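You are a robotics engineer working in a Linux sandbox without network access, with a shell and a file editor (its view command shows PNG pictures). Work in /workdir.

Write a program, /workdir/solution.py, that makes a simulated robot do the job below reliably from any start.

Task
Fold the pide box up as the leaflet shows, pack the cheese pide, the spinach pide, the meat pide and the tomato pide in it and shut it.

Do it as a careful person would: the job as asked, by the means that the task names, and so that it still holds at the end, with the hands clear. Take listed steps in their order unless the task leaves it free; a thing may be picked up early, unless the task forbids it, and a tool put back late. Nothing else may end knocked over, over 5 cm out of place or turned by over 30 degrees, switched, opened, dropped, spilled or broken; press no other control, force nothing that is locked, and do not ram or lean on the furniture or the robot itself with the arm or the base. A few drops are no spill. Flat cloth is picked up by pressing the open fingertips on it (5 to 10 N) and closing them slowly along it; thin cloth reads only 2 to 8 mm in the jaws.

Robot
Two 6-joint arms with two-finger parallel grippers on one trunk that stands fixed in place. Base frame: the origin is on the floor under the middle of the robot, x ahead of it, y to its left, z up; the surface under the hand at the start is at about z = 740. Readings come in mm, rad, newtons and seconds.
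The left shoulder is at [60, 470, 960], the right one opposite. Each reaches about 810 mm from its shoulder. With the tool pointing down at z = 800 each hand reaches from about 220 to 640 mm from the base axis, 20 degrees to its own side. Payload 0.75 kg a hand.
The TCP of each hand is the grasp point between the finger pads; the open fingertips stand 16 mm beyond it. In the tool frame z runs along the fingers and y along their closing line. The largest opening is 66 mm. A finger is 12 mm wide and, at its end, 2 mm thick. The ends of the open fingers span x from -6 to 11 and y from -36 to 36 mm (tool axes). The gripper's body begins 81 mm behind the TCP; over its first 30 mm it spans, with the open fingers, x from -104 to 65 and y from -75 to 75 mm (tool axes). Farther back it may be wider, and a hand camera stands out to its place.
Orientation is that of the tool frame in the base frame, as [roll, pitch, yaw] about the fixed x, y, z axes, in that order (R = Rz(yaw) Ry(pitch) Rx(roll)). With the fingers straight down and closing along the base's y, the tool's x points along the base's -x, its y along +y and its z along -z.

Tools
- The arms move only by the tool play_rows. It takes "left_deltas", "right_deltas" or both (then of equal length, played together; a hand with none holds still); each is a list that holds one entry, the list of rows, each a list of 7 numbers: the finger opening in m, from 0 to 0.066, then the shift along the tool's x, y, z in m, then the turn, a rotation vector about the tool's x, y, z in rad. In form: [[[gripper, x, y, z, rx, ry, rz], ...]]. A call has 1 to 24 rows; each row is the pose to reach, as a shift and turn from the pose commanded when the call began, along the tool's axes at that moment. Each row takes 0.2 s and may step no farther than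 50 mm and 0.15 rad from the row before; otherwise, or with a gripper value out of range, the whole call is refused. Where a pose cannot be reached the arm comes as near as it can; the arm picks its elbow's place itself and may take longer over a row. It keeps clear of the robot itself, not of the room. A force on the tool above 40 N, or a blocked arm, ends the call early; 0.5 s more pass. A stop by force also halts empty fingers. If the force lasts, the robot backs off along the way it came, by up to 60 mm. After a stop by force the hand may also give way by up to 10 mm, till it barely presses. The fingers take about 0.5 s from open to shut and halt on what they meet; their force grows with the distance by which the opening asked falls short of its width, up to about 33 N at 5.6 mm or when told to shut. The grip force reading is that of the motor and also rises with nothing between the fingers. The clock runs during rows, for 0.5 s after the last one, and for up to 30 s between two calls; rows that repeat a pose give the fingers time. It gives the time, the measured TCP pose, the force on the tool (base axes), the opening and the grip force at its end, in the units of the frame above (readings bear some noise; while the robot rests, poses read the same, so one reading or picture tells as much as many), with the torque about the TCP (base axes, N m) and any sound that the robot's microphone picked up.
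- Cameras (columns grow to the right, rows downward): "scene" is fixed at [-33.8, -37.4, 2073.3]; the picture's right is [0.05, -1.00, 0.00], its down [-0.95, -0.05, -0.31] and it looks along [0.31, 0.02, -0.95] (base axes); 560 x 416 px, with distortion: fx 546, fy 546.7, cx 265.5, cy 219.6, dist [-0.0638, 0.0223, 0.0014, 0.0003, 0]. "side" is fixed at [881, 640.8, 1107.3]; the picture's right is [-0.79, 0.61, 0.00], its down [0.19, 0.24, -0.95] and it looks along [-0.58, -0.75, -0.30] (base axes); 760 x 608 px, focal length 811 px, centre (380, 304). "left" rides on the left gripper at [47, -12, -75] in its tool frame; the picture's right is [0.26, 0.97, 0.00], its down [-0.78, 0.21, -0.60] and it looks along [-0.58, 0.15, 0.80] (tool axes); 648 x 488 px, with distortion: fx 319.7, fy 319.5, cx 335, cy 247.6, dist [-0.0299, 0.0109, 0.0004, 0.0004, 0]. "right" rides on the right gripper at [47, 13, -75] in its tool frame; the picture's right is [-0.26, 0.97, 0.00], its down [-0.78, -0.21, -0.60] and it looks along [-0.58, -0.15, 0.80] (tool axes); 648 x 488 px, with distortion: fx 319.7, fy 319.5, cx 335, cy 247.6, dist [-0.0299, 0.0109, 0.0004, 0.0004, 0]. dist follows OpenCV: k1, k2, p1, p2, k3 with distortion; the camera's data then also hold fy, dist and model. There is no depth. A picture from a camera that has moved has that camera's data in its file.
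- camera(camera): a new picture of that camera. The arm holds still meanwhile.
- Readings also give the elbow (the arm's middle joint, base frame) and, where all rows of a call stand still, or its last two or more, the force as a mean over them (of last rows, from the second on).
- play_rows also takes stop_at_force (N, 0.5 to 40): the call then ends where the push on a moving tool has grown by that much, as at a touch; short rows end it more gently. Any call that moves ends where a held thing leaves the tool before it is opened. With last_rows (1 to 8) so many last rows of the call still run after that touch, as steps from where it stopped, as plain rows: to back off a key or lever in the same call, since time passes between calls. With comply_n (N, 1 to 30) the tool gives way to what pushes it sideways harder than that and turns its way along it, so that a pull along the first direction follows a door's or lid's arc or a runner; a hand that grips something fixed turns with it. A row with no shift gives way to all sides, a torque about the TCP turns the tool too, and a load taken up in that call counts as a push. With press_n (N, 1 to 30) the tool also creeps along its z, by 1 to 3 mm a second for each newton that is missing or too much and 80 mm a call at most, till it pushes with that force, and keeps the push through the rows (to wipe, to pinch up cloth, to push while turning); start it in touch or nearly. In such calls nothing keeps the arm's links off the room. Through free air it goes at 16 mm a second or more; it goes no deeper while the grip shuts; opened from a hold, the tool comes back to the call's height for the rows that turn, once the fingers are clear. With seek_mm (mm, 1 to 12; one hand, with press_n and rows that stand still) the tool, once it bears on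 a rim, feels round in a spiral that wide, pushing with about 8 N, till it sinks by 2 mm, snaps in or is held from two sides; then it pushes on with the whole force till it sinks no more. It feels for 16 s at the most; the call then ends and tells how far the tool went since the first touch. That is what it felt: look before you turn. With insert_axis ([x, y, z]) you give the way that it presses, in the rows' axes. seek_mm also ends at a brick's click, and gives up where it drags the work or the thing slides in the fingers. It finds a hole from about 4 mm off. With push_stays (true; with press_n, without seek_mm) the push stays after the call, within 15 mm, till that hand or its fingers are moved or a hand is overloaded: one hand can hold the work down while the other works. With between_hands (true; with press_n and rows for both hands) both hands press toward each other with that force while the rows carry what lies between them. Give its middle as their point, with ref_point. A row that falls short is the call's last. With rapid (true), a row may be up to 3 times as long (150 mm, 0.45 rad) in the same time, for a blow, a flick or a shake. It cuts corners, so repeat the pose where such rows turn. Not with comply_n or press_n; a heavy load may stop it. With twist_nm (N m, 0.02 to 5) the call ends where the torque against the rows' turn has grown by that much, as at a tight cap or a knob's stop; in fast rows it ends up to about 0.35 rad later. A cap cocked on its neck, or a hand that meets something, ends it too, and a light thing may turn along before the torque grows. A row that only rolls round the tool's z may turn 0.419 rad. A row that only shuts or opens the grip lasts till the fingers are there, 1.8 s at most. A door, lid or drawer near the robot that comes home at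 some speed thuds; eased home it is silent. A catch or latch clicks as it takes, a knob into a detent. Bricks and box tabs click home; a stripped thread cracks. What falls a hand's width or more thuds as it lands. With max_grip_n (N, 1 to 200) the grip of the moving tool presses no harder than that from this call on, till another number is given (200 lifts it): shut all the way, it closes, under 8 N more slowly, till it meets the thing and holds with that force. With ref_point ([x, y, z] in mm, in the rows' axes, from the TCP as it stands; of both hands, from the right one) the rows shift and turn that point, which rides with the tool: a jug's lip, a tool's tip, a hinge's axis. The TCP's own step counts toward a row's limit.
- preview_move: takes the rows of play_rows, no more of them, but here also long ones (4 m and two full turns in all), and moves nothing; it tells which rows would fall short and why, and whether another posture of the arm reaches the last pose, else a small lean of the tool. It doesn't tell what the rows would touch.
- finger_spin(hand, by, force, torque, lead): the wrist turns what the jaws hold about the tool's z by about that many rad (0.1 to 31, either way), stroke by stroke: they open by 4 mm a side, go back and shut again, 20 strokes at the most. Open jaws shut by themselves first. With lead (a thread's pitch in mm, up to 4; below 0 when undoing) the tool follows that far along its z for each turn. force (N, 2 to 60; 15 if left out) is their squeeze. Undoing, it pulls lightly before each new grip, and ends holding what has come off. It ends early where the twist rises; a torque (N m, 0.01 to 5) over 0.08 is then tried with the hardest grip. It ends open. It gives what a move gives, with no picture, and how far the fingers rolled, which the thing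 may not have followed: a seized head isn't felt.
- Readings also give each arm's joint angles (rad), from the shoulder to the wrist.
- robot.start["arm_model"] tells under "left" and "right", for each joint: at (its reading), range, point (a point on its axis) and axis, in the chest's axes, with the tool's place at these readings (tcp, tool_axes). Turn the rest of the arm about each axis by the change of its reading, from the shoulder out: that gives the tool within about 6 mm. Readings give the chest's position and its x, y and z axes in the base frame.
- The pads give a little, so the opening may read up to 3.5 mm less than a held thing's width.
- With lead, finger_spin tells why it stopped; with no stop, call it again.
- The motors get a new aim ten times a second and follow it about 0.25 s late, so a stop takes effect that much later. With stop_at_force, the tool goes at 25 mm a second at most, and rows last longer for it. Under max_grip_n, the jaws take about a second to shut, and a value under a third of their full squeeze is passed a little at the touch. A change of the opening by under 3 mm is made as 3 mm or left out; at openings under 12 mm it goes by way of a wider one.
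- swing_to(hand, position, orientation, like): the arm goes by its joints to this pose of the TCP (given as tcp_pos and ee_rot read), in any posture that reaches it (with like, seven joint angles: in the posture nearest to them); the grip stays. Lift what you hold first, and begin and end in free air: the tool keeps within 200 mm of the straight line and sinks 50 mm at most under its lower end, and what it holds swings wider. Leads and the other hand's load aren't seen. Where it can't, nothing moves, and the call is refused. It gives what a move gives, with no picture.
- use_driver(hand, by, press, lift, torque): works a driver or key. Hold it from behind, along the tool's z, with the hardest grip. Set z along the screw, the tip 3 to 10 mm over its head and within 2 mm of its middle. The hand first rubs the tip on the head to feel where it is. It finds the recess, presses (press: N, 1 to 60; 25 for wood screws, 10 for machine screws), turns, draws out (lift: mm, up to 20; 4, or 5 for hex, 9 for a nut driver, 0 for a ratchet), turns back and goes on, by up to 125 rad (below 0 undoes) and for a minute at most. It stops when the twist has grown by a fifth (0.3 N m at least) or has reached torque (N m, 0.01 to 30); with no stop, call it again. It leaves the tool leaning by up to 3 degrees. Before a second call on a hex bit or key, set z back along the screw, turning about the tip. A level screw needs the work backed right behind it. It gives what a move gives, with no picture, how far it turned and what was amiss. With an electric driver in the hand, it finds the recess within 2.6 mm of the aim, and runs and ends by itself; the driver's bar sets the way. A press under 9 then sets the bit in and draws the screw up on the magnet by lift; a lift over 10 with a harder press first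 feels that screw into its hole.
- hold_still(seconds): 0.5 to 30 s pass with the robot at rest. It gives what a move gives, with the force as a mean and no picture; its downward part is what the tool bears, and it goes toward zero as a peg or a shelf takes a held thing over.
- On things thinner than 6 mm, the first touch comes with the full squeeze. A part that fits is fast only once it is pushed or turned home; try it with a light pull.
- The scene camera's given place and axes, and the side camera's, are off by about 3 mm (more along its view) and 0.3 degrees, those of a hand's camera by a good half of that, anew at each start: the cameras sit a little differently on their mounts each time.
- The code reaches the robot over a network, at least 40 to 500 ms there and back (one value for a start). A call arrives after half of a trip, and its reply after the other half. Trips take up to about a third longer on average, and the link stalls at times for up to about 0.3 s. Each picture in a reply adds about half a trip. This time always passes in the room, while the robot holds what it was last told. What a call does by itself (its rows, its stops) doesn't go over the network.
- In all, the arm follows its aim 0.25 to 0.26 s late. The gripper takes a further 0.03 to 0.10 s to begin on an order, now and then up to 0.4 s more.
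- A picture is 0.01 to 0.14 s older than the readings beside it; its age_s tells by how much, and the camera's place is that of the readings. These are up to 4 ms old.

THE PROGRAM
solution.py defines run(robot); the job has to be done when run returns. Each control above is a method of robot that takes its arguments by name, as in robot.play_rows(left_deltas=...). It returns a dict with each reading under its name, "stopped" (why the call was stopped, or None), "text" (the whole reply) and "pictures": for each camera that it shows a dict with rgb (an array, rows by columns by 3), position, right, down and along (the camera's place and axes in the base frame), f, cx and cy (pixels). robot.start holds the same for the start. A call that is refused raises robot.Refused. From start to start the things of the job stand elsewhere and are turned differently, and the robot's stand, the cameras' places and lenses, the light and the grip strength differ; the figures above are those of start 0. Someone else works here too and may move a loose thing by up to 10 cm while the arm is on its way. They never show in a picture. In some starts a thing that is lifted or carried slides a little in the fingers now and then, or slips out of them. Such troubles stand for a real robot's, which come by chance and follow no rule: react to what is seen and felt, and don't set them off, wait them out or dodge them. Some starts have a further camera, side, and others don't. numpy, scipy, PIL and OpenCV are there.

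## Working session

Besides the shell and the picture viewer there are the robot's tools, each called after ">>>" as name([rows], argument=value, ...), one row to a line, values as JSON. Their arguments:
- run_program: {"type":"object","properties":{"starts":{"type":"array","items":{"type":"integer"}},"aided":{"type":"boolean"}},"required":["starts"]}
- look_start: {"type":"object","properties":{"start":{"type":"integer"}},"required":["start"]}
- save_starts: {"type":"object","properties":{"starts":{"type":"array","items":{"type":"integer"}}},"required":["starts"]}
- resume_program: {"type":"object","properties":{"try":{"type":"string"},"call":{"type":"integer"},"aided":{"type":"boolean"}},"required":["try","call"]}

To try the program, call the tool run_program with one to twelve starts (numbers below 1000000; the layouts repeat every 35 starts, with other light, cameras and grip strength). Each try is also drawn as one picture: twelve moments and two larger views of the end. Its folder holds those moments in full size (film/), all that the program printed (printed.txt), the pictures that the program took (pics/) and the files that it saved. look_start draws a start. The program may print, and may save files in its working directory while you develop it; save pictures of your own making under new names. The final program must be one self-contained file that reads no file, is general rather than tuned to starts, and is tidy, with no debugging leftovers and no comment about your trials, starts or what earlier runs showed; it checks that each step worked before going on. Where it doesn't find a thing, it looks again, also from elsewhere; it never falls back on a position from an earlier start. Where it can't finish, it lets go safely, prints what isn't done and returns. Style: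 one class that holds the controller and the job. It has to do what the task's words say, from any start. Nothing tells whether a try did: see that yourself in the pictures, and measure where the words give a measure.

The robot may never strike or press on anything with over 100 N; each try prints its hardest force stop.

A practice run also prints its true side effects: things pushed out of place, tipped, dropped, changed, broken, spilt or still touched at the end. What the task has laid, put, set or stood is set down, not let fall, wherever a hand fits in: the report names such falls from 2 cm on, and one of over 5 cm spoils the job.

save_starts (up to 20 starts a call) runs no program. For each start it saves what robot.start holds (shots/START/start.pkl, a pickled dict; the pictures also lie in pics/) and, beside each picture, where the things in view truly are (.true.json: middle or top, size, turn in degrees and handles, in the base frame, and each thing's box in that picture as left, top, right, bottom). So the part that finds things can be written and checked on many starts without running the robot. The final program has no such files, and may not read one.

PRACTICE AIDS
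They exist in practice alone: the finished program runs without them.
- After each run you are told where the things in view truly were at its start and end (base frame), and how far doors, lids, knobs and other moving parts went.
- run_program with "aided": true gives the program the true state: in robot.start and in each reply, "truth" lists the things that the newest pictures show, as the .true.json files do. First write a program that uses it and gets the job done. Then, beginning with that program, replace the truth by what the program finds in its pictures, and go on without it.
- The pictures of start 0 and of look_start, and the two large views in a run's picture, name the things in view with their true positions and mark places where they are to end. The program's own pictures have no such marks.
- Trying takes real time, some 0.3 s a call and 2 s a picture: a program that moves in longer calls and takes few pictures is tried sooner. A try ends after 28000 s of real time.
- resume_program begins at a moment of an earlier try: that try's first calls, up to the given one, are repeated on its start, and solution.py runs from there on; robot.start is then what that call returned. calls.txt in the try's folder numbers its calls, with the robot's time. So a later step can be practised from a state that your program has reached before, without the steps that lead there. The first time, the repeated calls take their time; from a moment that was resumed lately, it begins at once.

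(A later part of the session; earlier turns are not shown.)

```bash
cd /workdir/dev2; ls; wc -l geo.py eyes.py arms.py job.py dev.py whole.py dry.py; cat whole.py; cat geo.py
```

```text
__pycache__
arms.py
arms_v2.py
crop.py
dev.py
dry.py
eyes.py
eyes_v2.py
geo.py
geo_v2.py
job.py
job_v1.py
job_v2.py
job_v3.py
mont.py
o.sh
p.sh
probe.py
res.sh
t1.py
t10.py
t11.py
t12.py
t2.py
t3.py
t4.py
t5.py
t6.py
t7.py
t8.py
t9.py
whole.py
  332 geo.py
  272 eyes.py
  205 arms.py
  874 job.py
   88 dev.py
    6 whole.py
   35 dry.py
 1812 total
import sys; sys.path.insert(0,'/workdir/dev2')
from dev import *
def run(robot):
    a=Dev(robot)
    try: a.work()
    finally: a.dump()
import re
from collections import namedtuple
from contextlib import suppress

import cv2
import numpy as np
from scipy.ndimage import map_coordinates
from scipy.spatial.transform import Rotation

HANDS = ('left', 'right')
NEAR, FAR = -1, 1
TABLE = 740.0
CARD = 2.9
UP = np.array([0.0, 0.0, 1.0])
DOWN = np.diag([-1.0, 1.0, -1.0])
NO_LOAD = np.zeros(6)


def vec(*values):
    return np.array(values, float)


def unit(v):
    return v / np.linalg.norm(v, axis=-1, keepdims=True)


def turn(vector):
    return cv2.Rodrigues(np.asarray(vector, float))[0]


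def rotvec(matrix):
    return Rotation.from_matrix(matrix).as_rotvec()


def about(axis, degrees):
    return turn(np.eye(3)['xyz'.index(axis)] * np.radians(degrees))


def cos_sin(degrees):
    return np.cos(np.radians(degrees)), np.sin(np.radians(degrees))


def steps(first, last, size):
    return np.linspace(first, last, int(np.ceil(abs(last - first) / size)) + 1)[1:]


def tilted(tilt, lean=0, roll=0):
    """Tool axes with the wrist tilted toward -Y and leaned toward +X, after a roll from closing along Y."""
    return about('x', tilt) @ about('y', lean) @ about('z', roll) @ DOWN


def aligned(closing, back):
    """Tool axes that close along one direction, with the wrist as nearly as may be in another."""
    y = unit(np.array(closing, float))
    z = -unit(back - (back @ y) * y)
    return np.c_[np.cross(y, z), y, z]


# The arms

SHOULDER = {'left': vec(60, 470, 960), 'right': vec(60, -470, 960)}
JOINT_SIGN = {'left': vec(-1, 1, 1, -1, 1, -1), 'right': vec(1, 1, 1, 1, 1, 1)}
UPPER_ARM, FOREARM, WRIST = vec(59.55, 0, 300), 300.0, 199.7
STIFFNESS = vec(170, 280, 330, 60, 150, 15)
FRICTION = vec(0.15, 0.7, 1.2, 0.18, 0.35, 0.02)
STRAIGHTEST = 0.6
LOST_COMMAND = np.diag(vec(5, 5, 5, 15, 15, 15) / 1000) ** 2
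TIP = vec(4.5, 0, 15.5)
FINGER_EDGE = np.array([(-14.12, 3.27, -25), (-0.65, -0.23, 14.83), (9.51, -0.08, 14.83), (15.45, 12.98, -15)])
STAND = np.array([(-300, -620, 766), (181, 620, 841)])


def gripper_balls(opening):
    """Balls that cover the gripper, in its own axes."""
    balls = [(vec(-80, 0, -118), 36), (vec(55, 0, -85), 16), (vec(30, 0, -92), 12)]
    for k in (-1, 1):
        balls += [(vec(3.5 - depth / 9, k * (opening / 2 + 1 + depth / 5), 13 - depth), 6 + depth * 0.37)
                  for depth in range(0, 70, 10)]
        balls += [(vec(-8, k * y, -88), 28) for y in (10, max(30, opening / 2 + 20))]
    return balls


def links(hand, q):
    """Tool position and axes, and each joint's axis and place."""
    waist = turn([0, 0, q[0]])
    upper = waist @ turn([0, q[1], 0])
    fore = upper @ turn([0, q[2], 0])
    rolled = fore @ turn([0, 0, q[3]])
    tool = rolled @ turn([0, q[4], 0]) @ turn([0, 0, q[5]])
    shoulder = SHOULDER[hand]
    elbow = shoulder + upper @ UPPER_ARM
    wrist = elbow + fore[:, 2] * FOREARM
    axes = np.array([UP, waist[:, 1], waist[:, 1], fore[:, 2], rolled[:, 1], tool[:, 2]])
    return wrist + tool[:, 2] * WRIST, tool, axes, np.array([shoulder, shoulder, elbow, wrist, wrist, wrist])


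def forward(hand, q):
    return links(hand, q)[:2]


def inverse(hand, position, tool):
    """Joint angles for a tool pose; the elbow is straightened where the pose is out of reach."""
    wrist = position - tool[:, 2] * WRIST - SHOULDER[hand]
    upper, crook = np.linalg.norm(UPPER_ARM), np.arctan2(UPPER_ARM[0], UPPER_ARM[2])
    bend = np.arccos(np.clip((wrist @ wrist - upper ** 2 - FOREARM ** 2) / (2 * upper * FOREARM), -1, 1))
    waist = np.arctan2(wrist[1], wrist[0])
    lift = (np.arctan2(np.hypot(*wrist[:2]), wrist[2]) - crook
            - np.arctan2(FOREARM * np.sin(bend), upper + FOREARM * np.cos(bend)))
    rest = (turn([0, 0, waist]) @ turn([0, lift + bend + crook, 0])).T @ tool
    return vec(waist, lift, bend + crook, np.arctan2(rest[1, 2], rest[0, 2]),
               np.arccos(np.clip(rest[2, 2], -1, 1)), np.arctan2(rest[2, 1], -rest[2, 0]))


def jacobian(hand, q):
    position, _, axes, places = links(hand, q)
    return np.vstack([np.cross(axes, position - places).T / 1000, axes.T])


def nudged(hand, q, position, tool):
    """The joint angles near q that give a pose near q's."""
    now, axes = forward(hand, q)
    miss = np.r_[(position - now) / 200, rotvec(tool @ axes.T)]
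    slope = jacobian(hand, q) * vec(5, 5, 5, 1, 1, 1)[:, None]
    return q + np.linalg.solve(slope.T @ slope + 0.01 * np.eye(6), slope.T @ miss)


def slack(hand, q):
    """How far each joint sags, and how far it trails its command through friction."""
    _, tool, axes, (shoulder, _, elbow, wrist, *_) = links(hand, q)
    weights = ((0.2 * shoulder + 0.8 * elbow, 7.85), ((elbow + wrist) / 2, 8.83), (wrist + tool[:, 2] * 80, 8.83))
    torque = sum(np.cross(place - shoulder, -weight * UP) @ axes[1] for place, weight in weights) / 1000
    return vec(0, 2.17 * torque - 9, 0.5, 0, 1, 0) / 1000, vec(2.8, 6.9 + 1.71 * abs(torque), 7.8, 2.5, 4.7, 2.5) / 1000


# The blank. Its frame: origin under the middle of the base, X away from the robot, Y toward the lid.

def named(side, part):
    return ('near ' if side == NEAR else 'far ') + part


def cut_blank():
    """Each panel's parent, a point on its crease, the crease's axis, and its outline when flat."""
    def whole(*half):
        return list(half) + [(-x, y) for x, y in reversed(half)]

    panels = {
        'base': (None, (0, 0), (0, 0), whole((111.5, -86.5), (111.5, 86.7))),
        'front wall': ('base', (0, -86.5), (-1, 0), whole((113.6, -134.4), (113.6, -86.5))),
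        'wall top': ('front wall', (0, -134.4), (-1, 0), whole((110, -141.2), (110, -134.4))),
        'inner wall': ('wall top', (0, -141.2), (-1, 0), whole((106, -187), (109.3, -141.2))),
        'back wall': ('base', (0, 86.7), (1, 0), whole((110.3, 86.7), (110.3, 134.7))),
        'lid': ('back wall', (0, 134.7), (1, 0), whole((107, 134.7), (108.5, 297.7))),
        'flap': ('lid', (0, 297.7), (1, 0), whole((103.7, 297.7), (92.3, 337.5))),
    }
    for side in (NEAR, FAR):
        wall = named(side, 'side')
        for part, parent, point, axis, outline in (
                ('side', 'base', (111.5, 0), (0, -side), [(111.5, -83.1), (159.6, -83.1), (159.6, 83.1), (111.5, 83.1)]),
                ('front ear', wall, (0, -83.1), (-1, 0),
                 [(115, -142.6), (146.3, -142.6), (157.7, -121.7), (157.7, -83.1), (115, -83.1)]),
                ('back ear', wall, (0, 83.3), (1, 0),
                 [(113.3, 83.3), (157.3, 83.3), (157.3, 116.7), (147, 137.3), (113.3, 137.3)]),
                ('wing', 'lid', (107, 0), (0, -side),
                 [(107, 140.7), (115, 142.7), (123.3, 148.3), (132.3, 158.3), (139.7, 170), (146, 184.3),
                  (146.3, 276.3), (107, 290.7)])):
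            panels[named(side, part)] = (parent, (side * point[0], point[1]), axis,
                                         [(side * x, y) for x, y in outline[::side]])
    return {name: (parent, vec(*point, CARD / 2), vec(*axis, 0), np.array(outline, float))
            for name, (parent, point, axis, outline) in panels.items()}


PANELS = cut_blank()
CREASES = list(PANELS)[1:]


def placed(panel, folds):
    """Shift and turn that take a panel from the flat blank to where these fold angles put it."""
    parent, point, axis, _ = PANELS[panel]
    if parent is None:
        return np.zeros(3), np.eye(3)
    shift, axes = placed(parent, folds)
    fold = turn(np.radians(folds.get(panel, 0)) * axis)
    return shift + axes @ (point - fold @ point), axes @ fold


def spot(panel, folds, x, y, above=0.0):
    """Where a point of a panel's middle plane is, or a point above its inner face."""
    shift, axes = placed(panel, folds)
    return shift + axes @ vec(x, y, CARD / 2 + above)


def extent(panel):
    """For a panel whose crease runs along X: the crease's Y, the way the panel points, and its free edge's Y."""
    crease, outline = PANELS[panel][1][1], PANELS['inner wall' if panel == 'wall top' else panel][3]
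    way = int(np.sign(crease))
    return crease, way, way * np.max(way * outline[:, 1])


def hemmed(wall, hem):
    """Fold angles of the front wall and of the two creases over which its inner wall rolls."""
    top = np.interp(hem, (0, 110, 145, 180), (0, 9, 20, 63))
    return {'front wall': wall, 'wall top': top, 'inner wall': hem - top}


def bent(panel, angle):
    """Fold angles when a panel is lifted by its edge to this angle with the table."""
    if panel == 'flap':
        return {'back wall': max(0, angle - 18), panel: min(angle, 18)}
    wall = max(0, 0.85 * (angle - 15))
    return hemmed(wall, angle - wall) if panel == 'inner wall' else {panel: angle}


def sprung(peak):
    """The angle to which a crease springs back after it has been folded so far."""
    return 0.57 * (peak - 11)


def along_outline(outline, spacing, margin):
    """Points along the sides of a chain of corners, and the direction of the side at each."""
    points, directions = [], []
    for a, b in zip(outline, outline[1:]):
        length = np.linalg.norm(b - a)
        for distance in np.arange(margin, length - margin, spacing):
            points.append(a + (b - a) * distance / length)
            directions.append((b - a) / length)
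    return np.array(points), np.array(directions)


def rim_samples():
    """Points round every panel: panel number, place on the flat blank and outward direction."""
    found = []
    for number, (name, (_, _, _, outline)) in enumerate(PANELS.items()):
        points, directions = along_outline(np.vstack([outline, outline[:1]]), 4, 2.5)
        for (x, y), (dx, dy) in zip(points, directions):
            on_tab = name == 'inner wall' and dx > 0.9 and 40 < abs(x) < 83
            if not on_tab:
                found.append((number, x, y, CARD / 2, dy, -dx, 0))
    found = np.array(found)
    return found[:, 0].astype(int), found[:, 1:4], found[:, 4:]


RIM_PANEL, RIM_POINT, RIM_OUTWARD = rim_samples()


# The cameras. A view is a camera's axes (right, down, along) and its place.

TINTS = np.arange(-0.3, 0.42, 0.01)
CARD_OVER_TABLE = 0.29


def project(picture, view, points):
    local = (points - view[1]) @ view[0]
    x, y = (local[..., i] / np.maximum(local[..., 2], 1) for i in (0, 1))
    k1, k2, p1, p2, _ = picture.get('dist', np.zeros(5))
    r2 = np.minimum(x * x + y * y, 4)
    scale = 1 + k1 * r2 + k2 * r2 * r2
    x, y = x * scale + 2 * p1 * x * y + p2 * (r2 + 2 * x * x), y * scale + p1 * (r2 + 2 * y * y) + 2 * p2 * x * y
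    return np.stack([picture['f'] * x + picture['cx'], picture.get('fy', picture['f']) * y + picture['cy']], -1)


def rays(picture, view, pixels):
    lens = np.array([[picture['f'], 0, picture['cx']], [0, picture.get('fy', picture['f']), picture['cy']], [0, 0, 1]])
    flat = cv2.undistortPoints(np.reshape(pixels, (-1, 1, 2)).astype(float), lens,
                               vec(*picture.get('dist', np.zeros(5)))).reshape(-1, 2)
    return np.c_[flat, np.ones(len(flat))] @ view[0].T


def at_height(picture, view, pixels, z):
    direction = rays(picture, view, pixels)
    return view[1] + direction * ((z - view[1][2]) / np.minimum(direction[:, 2], -1e-3))[:, None]


def told_view(picture):
    left, _, right = np.linalg.svd(np.array([picture['right'], picture['down'], picture['along']], float).T)
    return left @ right, vec(*picture['position'])


def sample(image, pixels, outside=0.0):
    return map_coordinates(image, [pixels[..., 1], pixels[..., 0]], order=1, cval=outside)


def peak_of(response, offsets):
    """For each row of responses, the offset of its strongest peak, and that peak's height."""
    top, best = response.max(1), response.argmax(1)
    near = np.abs(np.arange(response.shape[1]) - best[:, None]) < 5
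    weight = np.clip(response - 0.6 * top[:, None], 0, None) * near
    return weight @ offsets / (weight.sum(1) + 1e-9), top


# What is estimated: errors of the joint readings (lasting, and of the present posture), of the cameras' mounts,
# the blank's place and turn, and its fold angles.

OFFSET = {'left': slice(0, 6), 'right': slice(6, 12)}
DRIFT = {'left': slice(12, 18), 'right': slice(18, 24)}
MOUNT = {'left': slice(24, 30), 'right': slice(30, 36), 'scene': slice(36, 42)}
BOX = slice(42, 45)
FOLD = {name: 45 + i for i, name in enumerate(CREASES)}
STATES = 45 + len(CREASES)
DRIFT_SIZE = vec(1, 2, 2, 2, 3, 2) / 1000


# The pides in the order of packing, each with the hues between which its filling's colour sets in and fades out.
# A hue is the direction, in degrees, of (log red/green, log green/blue).

FILLINGS = {'cheese': (60, 68, 82, 88), 'spinach': (74, 86, 125, 140), 'meat': (22, 30, 42, 49), 'tomato': (-40, -20, 26, 36)}
CRUST_HUE = 55
TABLE_COLOUR = vec(-0.1, 0.06)
FILLING_SIZE, PIDE_SIZE = vec(104, 23, 11), vec(124, 42, 22)
BOARD = 752.0

# A hand, its axes and fingertips' place in a pide's frame, and how far it is tilted along the pide and turned out of square.
Grip = namedtuple('Grip', 'hand tool tip tilt skew')


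# The job. Places of the blank are x, y and turn in degrees.

ATTEMPTS = 4
BARE_TABLE = (225, 465)
WORK_MIDDLE = vec(330, -30, 8)
WORK_PLACE = {FAR: vec(308, -90, 3), NEAR: vec(345, -80, 4.5)}
REAR_WORK_PLACE = vec(332, -15, 0)
PARKED = {'left': (vec(270, 440, 1020), DOWN, 66), 'right': (vec(270, -400, 980), DOWN, 66)}
SIGN = {'left': -1, 'right': 1}
GRIPPED = 35
SURVEY = ((290, 0, 190, 15, 15, -20), (330, 30, 130, 30, 0, -60), (270, 0, 110, 5, 25, 15), (350, -10, 100, 35, -10, -30))
NIPS = ((0.6, 0), (0.1, 0), (0.6, -2.5), (1.2, 2.5))
SLOTS = {'cheese': (30, 76), 'spinach': (-10, -76), 'meat': (-5, 33), 'tomato': (-21, -21)}
SHUT, SPRUNG_OPEN = {'back wall': 89, 'lid': 90}, {'back wall': 50, 'lid': 43}


def apart(place, other):
    return np.abs((place - other) * (1, 1, 3)).max()
```

```bash
cd /workdir/dev2; sed -n 1,470p job.py
```

```text
from geo import *


class Job:
    def __init__(self, robot):
        self.robot, self.reply = robot, robot.start
        self.holding, self.way_back, self.creasing = None, None, ()
        self.start_arms()
        self.start_estimate()

    def plan(self):
        sides = (FAR, NEAR)
        return [('find the blank', self.find_blank), ('calibrate the hands', self.calibrate),
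                *((f'fold the {named(side, "side")} and its front ear', self.fold_side, side) for side in sides),
                ('fold and lock the front wall', self.close_front),
                *((f'fold the {named(side, "back ear")}', self.fold_back_ear, side) for side in sides),
                ('raise the lid', self.raise_lid),
                *((f'fold the {named(side, "wing")}', self.fold_wing, side) for side in sides),
                ('fold the flap', self.fold_flap),
                *((f'pack the {kind} pide', self.pack, kind) for kind in FILLINGS),
                ('see all pides in the tray', self.count_pides),
                ('shut the lid', self.shut_lid)]

    def work(self):
        plan = self.plan()
        while plan and self.insist(*plan[0]):
            plan.pop(0)
        print('Not done: ' + '; '.join(name for name, *_ in plan) if plan else 'The box is folded, packed and shut.')

    def insist(self, name, step, *arguments):
        """Does a step. After a setback it lets go, takes stock and tries again."""
        self.creasing = ()
        for _ in range(ATTEMPTS):
            try:
                step(*arguments)
                self.mark(name)  #dev
                return True
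            except (RuntimeError, self.robot.Refused) as trouble:
                print(f'Could not {name}: {trouble}')
                self.note('SETBACK', name, trouble)  #dev
                self.stand_clear()
                self.review()
                self.mark(f'setback {self.n}')  #dev
        return False

    def require(self, condition, trouble):
        if not condition:
            raise RuntimeError(trouble)

    def stand_clear(self):
        """Puts back what is being carried, lets go of the box and takes both hands away."""
        def backing(hand, back, rise):
            position, tool = self.pose(hand)
            position = position - back * tool[:, 2]
            position[2] += np.clip(TABLE + 240 - position[2], 0, rise)
            return self.line(hand, [(position, tool, max(self.opening(hand), 24 * (rise > 0)), NO_LOAD)], 20)
        if self.way_back:
            with suppress(RuntimeError, self.robot.Refused):
                self.set_down(*self.way_back)
        self.holding = self.way_back = None
        for back, rise in ((0, 0), (0, 2), (40, 15), (0, 130)):
            with suppress(RuntimeError, self.robot.Refused):
                self.play({hand: backing(hand, back, rise) for hand in HANDS}, max_grip_n=200)
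        with suppress(RuntimeError, self.robot.Refused):
            self.park(*HANDS)

    def park(self, *hands):
        self.play({hand: self.arc(hand, PARKED[hand]) for hand in hands}, free=True)

    # Looking

    def picture(self, camera):
        reply = self.robot.camera(camera=camera)
        self.log_picture(camera, reply)  #dev
        return self.prepare(camera, reply['pictures'][camera])

    def viewpoints(self):
        """Pictures of the table: the scene's, then those of each hand from several places above it."""
        yield self.picture('scene')
        for hand in HANDS:
            for aside in (300, 90):
                self.fly(hand, (vec(330, -SIGN[hand] * aside, TABLE + 270), DOWN, 66))
                yield self.picture(hand)
            self.park(hand)

    def absorb(self, picture, reach=0, span=10):
        """Takes a picture into the estimate if the blank shows in it within reach of where it is expected."""
        start = self.sweep(picture, reach, reach / 5) if reach else self.state
        state, doubt, found, missed = self.fit(picture, start, span)
        good = found >= 15 and missed < 0.2 * found
        self.log_fit(picture, state, doubt, found, missed, good)  #dev
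        if good:
            self.state, self.doubt = state, doubt
        return good

    def look(self, camera, reach=0, span=10):
        return self.absorb(self.picture(camera), reach, span)

    def loosen(self, shift, spin):
        """Allows for the blank having slid by about so many mm and degrees."""
        self.doubt[BOX, BOX] += np.diag(vec(shift, shift, spin) ** 2)

    def judge(self, picture, guesses, span):
        """Adopts the guess at some fold angles that a picture bears out best; the first has the benefit of the doubt."""
        before, verdicts = (self.state, self.doubt), []
        for guess in guesses:
            self.state, self.doubt = before[0].copy(), before[1].copy()
            for crease, angle in guess.items():
                self.expect(crease, angle, 8)
            _, _, found, missed = self.fit(picture, self.state, span)
            verdicts.append((found - 2 * missed + 20 * (not verdicts), self.state, self.doubt))
        self.note('  judge', [v[0] for v in verdicts])  #dev
        _, self.state, self.doubt = max(verdicts, key=lambda verdict: verdict[0])
        self.absorb(picture, span=span)

    def stands(self, angles):
        return all(abs(self.folds()[crease] - angle) < 24 for crease, angle in angles.items())

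    def confirm(self, camera, angles, span=15):
        """Looks whether creases have come to these angles or stand as they did before."""
        self.judge(self.picture(camera), (angles, {crease: self.folds()[crease] for crease in angles}), span)
        self.require(self.stands(angles), 'the fold has not held')

    def was_moved(self):
        """Whether the box is no longer where it was; if so, the estimate follows it."""
        picture, state, doubt = self.picture('scene'), self.state.copy(), self.doubt.copy()
        place = self.sweep(picture, 115, 24)[BOX]
        self.note('  swept', place - state[BOX])  #dev
        if apart(place, state[BOX]) > 9:
            self.forget(BOX, (20, 20, 6), place)
            if self.absorb(picture, span=7) and apart(self.state[BOX], state[BOX]) > 7:
                return True
            self.state, self.doubt = state, doubt
        return False

    def check_place(self):
        self.require(not self.was_moved(), 'the box has been moved')

    def review(self):
        """Finds the box again, and the angles of the creases that were being worked."""
        self.was_moved()
        self.loosen(3, 1.5)
        picture = self.picture('scene')
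        for crease in self.creasing:
            self.judge(picture, [{crease: angle} for angle in (self.folds()[crease], 0, 30, 60, 88)], 7)

    def find_blank(self):
        self.forget(BOX, (100, 100, 30), WORK_MIDDLE)
        self.require(any(self.absorb(picture, 170, 7) for picture in self.viewpoints()), 'it is not in sight')

    def calibrate(self):
        """Shows the blank to both hand cameras from several sides, to find where the hands truly are."""
        pictures, centre = {hand: [] for hand in HANDS}, self.state[BOX][1]
        for x, aside, height, tilt, lean, roll in SURVEY:
            poses = {hand: (vec(x, k * max(k * centre + 120 + k * 60, 50) + k * aside, TABLE + height),
                            tilted(-k * tilt, lean, k * roll), 66) for hand, k in zip(HANDS, (1, -1))}
            self.play({hand: self.arc(hand, poses[hand]) for hand in HANDS}, free=True)
            for hand in HANDS:
                pictures[hand].append(self.picture(hand))
        self.check_place()
        for hand in HANDS:
            self.sight_fingers(hand, pictures[hand] + [self.robot.start['pictures'][hand]])
        doubt = self.doubt.copy()
        for reach in (90, 0):
            self.doubt = doubt.copy()
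            used = [[self.absorb(picture, reach, 15) for picture in pair] for pair in zip(*pictures.values())]
        self.require(np.sum(used, 0).min() >= 2, 'the blank does not show well enough')

    # Moving and holding the box

    def bring(self, goal, slack):
        if apart(goal, self.state[BOX]) > slack:
            if self.folds()['inner wall'] < 75:
                self.shove(goal)
            else:
                self.drag(goal)
                self.let_go('right')
            self.require(apart(goal, self.state[BOX]) < 20, 'the box has not slid to its place')

    def shove(self, goal):
        """Slides the blank to a place and turn under a fingertip of each hand."""
        spots, fingers = {'left': vec(20, 215, CARD), 'right': vec(20, -110, CARD)}, {'left': 1, 'right': -1}
        if self.folds()['front wall'] > 20:
            spots['right'][1] = -25
        origin, axes = self.box_frame()
        for point in spots.values():
            point += axes[0] * max(0, 280 - origin[0] - axes[0] @ point)
            point[0] = min(point[0], 85)

        def pressing(hand, height=0, push=(0, 0, 0)):
            tool = self.box_frame()[1].T @ tilted(-20 * fingers[hand])
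            return self.waypoint(spots[hand] + height * UP, tool, 66, fingers[hand], push)
        self.play({hand: self.arc(hand, pressing(hand, 70)) for hand in HANDS}, free=True)
        self.check_place()
        for hand in HANDS:
            self.look(hand)
        self.play({hand: self.line(hand, [pressing(hand, 8)], 20) for hand in HANDS}, free=True)
        self.play({hand: self.line(hand, [pressing(hand, 0, -8 * UP)], 4) for hand in HANDS})
        for _ in range(4):
            start, miss = self.state[BOX].copy(), goal - self.state[BOX]
            if apart(goal, start) < 4:
                break
            spots = {hand: self.fingertip(hand, fingers[hand]) for hand in HANDS}
            shift = vec(*miss[:2], 0) @ about('z', start[2])
            waypoints = {hand: [] for hand in HANDS}
            for t in steps(0, 1, 8 / np.linalg.norm(miss * (1, 1, 3))):
                self.state[BOX] = start + t * miss
                for hand in HANDS:
                    drag = unit((shift + np.radians(miss[2]) * np.cross(UP, spots[hand])) * (1, 1, 0))
                    waypoints[hand].append(pressing(hand, 0, 4 * drag - 8 * UP))
            self.play({hand: self.line(hand, waypoints[hand]) for hand in HANDS})
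            self.loosen(12, 4)
            self.look('scene', 30, 5)
            for hand in HANDS:
                self.look(hand)
        self.play({hand: self.withdrawal(hand, 70) for hand in HANDS}, free=True)
        self.loosen(2, 1)

    def hold(self, hand, x, y, tool, force=14):
        """Presses the blank to the table with the closed fingertips."""
        tip = vec(x, y, CARD + 1)
        self.fly(hand, self.waypoint(tip + 75 * UP, tool, 0))
        self.check_place()
        self.move(hand, [self.waypoint(tip + 10 * UP, tool, 0)], 20, free=True)
        self.move(hand, [self.waypoint(tip, tool, 0, push=-force * UP)], 4)
        self.status(hand, 0, 'holds')  #dev
        self.require(self.fingertip(hand)[2] < 15, 'the hand has not come down on the base')

    def drag(self, goal):
        """Takes the tray by its front wall and slides it to a place and turn. The right hand keeps its hold."""
        def astride(height, opening, push=(0, 0, 0)):
            return self.waypoint((20, -83, height), DOWN, opening, push=push)
        self.fly('right', astride(110, 66))
        self.check_place()
        self.look('right')
        self.move('right', [astride(66, 34), astride(29, 34)], 20, free=True)
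        self.move('right', [astride(29, 0)], rest=1)
        self.status('right', 0, 'has front wall')  #dev
        self.require(5 < self.opening('right') < 14, 'the front wall is not in the jaws')
        start, miss, waypoints = self.state[BOX].copy(), goal - self.state[BOX], []
        for t in steps(0, 1, 12 / max(12, np.linalg.norm(miss * (1, 1, 4)))):
            self.state[BOX] = start + t * miss
            waypoints.append(astride(29, 0))
        self.move('right', waypoints + [astride(29, 0, -5 * UP)])
        self.loosen(4, 2)
        self.holding = 'wall'

    def hold_base(self):
        """Has the right hand press the tray down while the left works on the lid."""
        if self.holding == 'wall':
            self.let_go('right')
        if self.holding != 'base':
            self.bring(REAR_WORK_PLACE, 20)
            self.hold('right', 0, 0, tilted(18), 20)
            self.holding = 'base'

    def let_go(self, hand):
        self.move(hand, [(*self.pose(hand), opening, NO_LOAD) for opening in (0, 0, 24, 24)])
        self.lift(hand, 70, 66)
        self.holding = None
        self.look(hand)

    def check_pinch(self, hand, panel):
        self.status(hand, 0, 'pinches ' + panel)  #dev
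        self.require(0.8 < self.opening(hand) < 10, f'the {panel} is not in the jaws')

    # Getting hold of a panel that lies flat

    def prise(self, hand, panel, x, lean, peak):
        """Makes the edge of a flat panel stand off the table."""
        _, way, edge = extent(panel)
        for low, shift in NIPS:
            if self.folds()[panel] < 11:
                self.nip(hand, panel, x, lean, peak, low, shift)
            self.move(hand, [self.waypoint((x, edge + 10 * way, 45), tilted(-35 * way, lean), 66, way)], free=True)
            self.expect(panel, sprung(peak) / 2, 12)
            if any(self.look(hand, span=span) for span in (32, 22)) and self.folds()[panel] >= 11:
                return
        raise RuntimeError(f'the {panel} stays flat')

    def nip(self, hand, panel, x, lean, peak, low, shift):
        """Nips a panel between its edge and the card behind its crease, and bends it up."""
        crease, way, edge = extent(panel)
        heel, rest = vec(x, crease - way * min(63 - abs(edge - crease), 5), CARD), sprung(peak)

        def spanning(angle, spare, height=0):
            chord = spot(panel, {panel: angle}, x, edge, low - CARD / 2) - heel
            tool = tilted(way * np.degrees(np.arctan2(chord[2], way * chord[1])), lean)
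            span = min(66, np.linalg.norm(chord) + max(spare, 0))
            tip = heel + vec(0, way * shift, 5 * abs(cos_sin(lean)[1]) + height)
            position, tool, _, load = self.waypoint(tip, tool, span, -way, -20 * UP * (height == 0))
            return position, tool, span + min(spare, 0), load
        self.fly(hand, spanning(0, 30, 70))
        self.look(hand)
        self.move(hand, [spanning(0, 3, 25)], 20, free=True)
        self.look(hand)
        self.settle(hand, spanning(0, 3, 7))
        self.move(hand, [spanning(0, 3, 0.5), spanning(0, 3)], 4)
        self.status(hand, -way, 'heel')  #dev
        self.move(hand, [spanning(0, 0), spanning(0, -7)], rest=2, max_grip_n=14)
        self.status(hand, -way, 'nipped')  #dev
        self.move(hand, [spanning(angle, -7) for angle in steps(0, peak, 4)])
        self.status(hand, -way, 'peak'); self.peek(hand)  #dev
        self.move(hand, [spanning(angle, -7) for angle in steps(peak, rest + 3, 5)] + [spanning(rest, spare) for spare in (-1, 4)],
                  max_grip_n=200)
        self.lift(hand, 35, 66)
        self.loosen(4, 2)

    def scoop(self, hand, panel, x, lean, depth, pinch=True):
        """Slips a finger under a raised edge, ever deeper as it lifts it, and closes the jaws on the panel."""
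        _, way, edge = extent(panel)
        tool, height = tilted(-35 * way, lean), spot(panel, self.folds(), x, edge, -CARD / 2)[2]

        def rim(angle):
            return spot(panel, bent(panel, angle), x, edge, -CARD / 2)

        def under(angle, opening, back=0):
            room = (rim(angle)[2] - 2.5 - 5 * abs(cos_sin(lean)[1])) / -tool[2, 2]
            return self.waypoint(rim(angle) + min(depth, room) * tool[:, 2] + vec(0, way * back, 0), tool, opening, way)

        def jaws(angle):
            cos, sin = cos_sin(angle + 35)
            return (depth * cos + 3) / sin + 7 if pinch else 50
        rest = min(range(60), key=lambda angle: abs(rim(angle)[2] - height))
        position, *others = under(rest, 45, 12)
        self.move(hand, [(position + 25 * UP, *others)], free=True)
        self.move(hand, [(position, *others)], 10, free=True)
        self.status(hand, way, 'before edge')  #dev
        self.move(hand, [under(rest, 42)] + [under(angle, jaws(angle)) for angle in steps(rest, 55, 7)], 8)
        if pinch:
            self.move(hand, [(*under(55, CARD)[:2], 0, NO_LOAD)], rest=1)
            self.check_pinch(hand, panel)

    # The folds

    def fold_side(self, side):
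        """Raises a side wall by its front ear, creases it past upright, and turns the ear in."""
        hand, wall, ear = 'right', named(side, 'side'), named(side, 'front ear')
        inward, upright = (20, 84) if side == NEAR else (8, 90)
        self.creasing, folded = (wall, ear), {wall: 87, ear: 84}
        if self.stands(folded):
            return
        self.require(self.folds()[wall] < 20, 'the wall is stuck half way')

        def held(raised, turned, swung=upright, opening=0, pull=0, back=0):
            folds = {wall: raised, ear: turned}
            axes, (cos, sin) = placed(ear, folds)[1], cos_sin(swung)
            tool = aligned(axes[:, 2], axes @ vec(side * sin, -cos, 0))
            grip = spot(ear, folds, side * (136 - 6 * cos_sin(inward)[1]), extent(ear)[2] + 8)
            push = pull * placed(wall, {wall: raised + 0.7 * turned})[1][:, 2]
            return self.waypoint(grip + (6 - back) * tool[:, 2], tool, opening, push=push)

        def creasing(first, last, size):
            return [held(angle, min(0, 2 * (137 - angle))) for angle in steps(first, last, size)]
        self.bring(WORK_PLACE[side], 0)
        self.hold('left', -52 * side, 28, tilted(-32))
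        self.mark('holding for ' + wall)  #dev
        self.prise(hand, ear, 131 * side, -side * inward, 46)
        self.scoop(hand, ear, 136 * side, -side * inward, 14)
        self.move(hand, [held(angle, 55, np.interp(angle, (0, 85), (-inward, upright)), pull=5) for angle in steps(0, 85, 5)],
                  max_grip_n=16)
        self.check_pinch(hand, ear)
        self.move(hand, [held(93 - angle / 7, angle) for angle in steps(55, 0, 7)] + creasing(93, 148, 5), max_grip_n=200)
        self.wait(10)
        self.move(hand, creasing(148, 90, 6) + [held(max(86, 90 - angle / 8), angle) for angle in steps(0, 158, 8)], spin=8.3)
        self.check_pinch(hand, ear)
        self.move(hand, [held(np.interp(angle, (88, 120), (91, 86)), angle) for angle in steps(158, 88, 8)]
                  + [held(91, 88, opening=16, back=back) for back in (0, 0, 60)], spin=8.3)
        self.loosen(3, 1.5)
        self.lift('left', 70, 66)
        self.confirm('right', folded)
        self.look('left', span=15)

    def close_front(self):
        self.creasing = ('front wall', 'inner wall')
        self.bring(WORK_PLACE[NEAR], 20)
        self.hold('left', -10, 70, tilted(-45), 22)
        self.mark('holding for front')  #dev
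        if self.folds()['front wall'] < 20:
            self.crease_front()
        self.roll_front()
        self.seat_tabs()

    def crease_front(self):
        """Creases the front wall and its inner wall."""
        hand, panel, x, depth = 'right', 'inner wall', 28, 14

        def held(wall, hem, strain=0, opening=0, back=0):
            tool = tilted(90 - wall - hem)
            return self.waypoint(spot(panel, hemmed(wall, hem), x, extent(panel)[2] + depth) - back * tool[:, 2], tool, opening,
                                 push=strain * (9 * tool[:, 1] + 5 * tool[:, 2]))
        self.prise(hand, panel, x, 0, 52)
        self.scoop(hand, panel, x, 0, depth)
        self.move(hand, [held(34 - 8 * t, 21 + 89 * t, min(1, 3 * t) * 0.7) for t in steps(0, 1, 0.09)])
        self.status(hand, 0, 'hemmed'); self.peek(hand)  #dev
        self.move(hand, [held(wall, 136 - wall) for wall in steps(26, 82, 7)], rest=3)
        self.check_pinch(hand, panel)
        self.move(hand, [held(wall, 54) for wall in steps(82, 38, 7)] + [held(38, 54, 0, 14, back) for back in (0, 0, depth + 25)])
        self.peek(hand)  #dev
        for crease, angle in hemmed(38, 56).items():
            self.expect(crease, angle)
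        self.mark('creased front')  #dev

    def roll_front(self):
        """Stands the front wall up with one finger and rolls its inner wall over the ears with the other."""
        hand, panel, x = 'right', 'inner wall', 36

        def raising(wall, back=0, height=0):
            folds, tool = {'front wall': wall}, tilted(np.interp(wall, (40, 80), (50, 66)))
            return self.waypoint(spot('front wall', folds, x, -122, -CARD / 2) - back * tool[:, 2] + height * UP, tool, 66, -1,
                                 placed('front wall', folds)[1][:, 2] * np.interp(wall, (30, 80), (0, 6)))

        def rolling(hem):
            folds = hemmed(89, hem)
            tip = spot(panel, folds, x, extent(panel)[2] + 7, -CARD / 2)
            span = tip[1:] - (-88.5, np.interp(hem, (55, 95, 125, 180), (38, 29, 19, 15)))
            tilt = min(np.degrees(np.arctan2(span[1], span[0])), 0.7 * (178 - hem))
            push = placed(panel, folds)[1][:, 2] * np.interp(hem, (50, 100, 130, 170), (0, 6, 5, 0))
            return self.waypoint(tip, tilted(tilt), span[0] / cos_sin(tilt)[0] - np.interp(hem, (90, 150), (0, 2)), 1,
                                 push + vec(0, np.interp(hem, (50, 100, 130, 170), (5, 5, 7, 3)), 0))
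        self.move(hand, [raising(14, 70, 35), raising(14, 70)], 25, free=True)
        self.move(hand, [raising(14)] + [raising(wall) for wall in steps(14, 88, 8)], 15)
        for first, last in ((40, 90), (90, 120), (120, 140), (140, 160), (160, 176)):
            self.move(hand, [rolling(hem) for hem in steps(first, last, 6)], 15, rest=1)
        self.status(hand, 1, 'rolled'); self.peek(hand)  #dev
        position, tool, _, load = rolling(180)
        self.move(hand, [(position, tool, 0, load)], rest=2)
        self.wait_until(lambda: self.opening(hand) < 11, 24)
        self.status(hand, 1, 'squeezed'); self.peek(hand)  #dev
        self.require(6 < self.opening(hand) < 14, 'the inner wall has not come down against the front wall')

    def seat_tabs(self):
        """Presses on the top of the pinched front wall till its tabs click into their slots."""
        tool, self.clicked = tilted(-70, -2), False
        self.move('right', [(*self.pose('right'), 0, NO_LOAD)], rest=1, max_grip_n=10)
        self.lift('left', 45)
        self.move('left', [self.waypoint((-80, y, z), tool, 0) for y, z in ((-20, 75), (-97, 63))], free=True)
        self.move('left', [self.waypoint((-80, -97, 54), tool, 0, push=-32 * UP)], 4)
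        self.move('right', [(*self.pose('right'), 0, np.r_[-22 * UP, 0, 0, 0])])
        self.wait_until(lambda: self.clicked, 60)
        self.status('right', 1, 'pulling'); self.status('left', 0, 'pressing'); self.peek('right')  #dev
        self.move('right', [(*self.pose('right'), opening, NO_LOAD) for opening in (0, 0, 24)], max_grip_n=200)
        self.lift('right', 70, 66)
        self.wait(6)
        self.lift('left', 70, 66)
        self.require(self.clicked, 'the tabs have not clicked')
        for crease in ('front wall', 'wall top', 'inner wall', 'near side', 'far side', 'near front ear', 'far front ear'):
            self.expect(crease, 89.5, 1)
        self.loosen(4, 2)
        for camera in HANDS:
            self.look(camera, span=15)
        self.move('left', [self.waypoint((-60, 30, 150), tilted(-45), 66)], free=True)
        self.fly('left', self.waypoint((0, 200, 150), tilted(-20), 66))

    def fold_back_ear(self, side):
        """Takes a back ear from above and turns it into the tray."""
        hand, ear = 'left', named(side, 'back ear')
        self.creasing, first = (ear,), np.clip(self.folds()[ear], 0, 56)

        def held(angle, opening=0, height=0):
            folds = {**self.folds(), ear: angle}
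            tool = about('y', -side * np.interp(angle, (10, 55), (20, 0))) @ aligned(-placed(ear, folds)[1][:, 2], UP)
            return self.waypoint(spot(ear, folds, 138 * side, 121) - height * tool[:, 2], tool, opening)
        if self.stands({ear: 95}):
            return
        if self.holding != 'wall':
            self.drag(REAR_WORK_PLACE)
        self.fly(hand, held(first, 66, 90))
        self.look(hand, 20, 15)
        self.move(hand, [held(first, 40, 35), held(first, 40)], 20, free=True)
```

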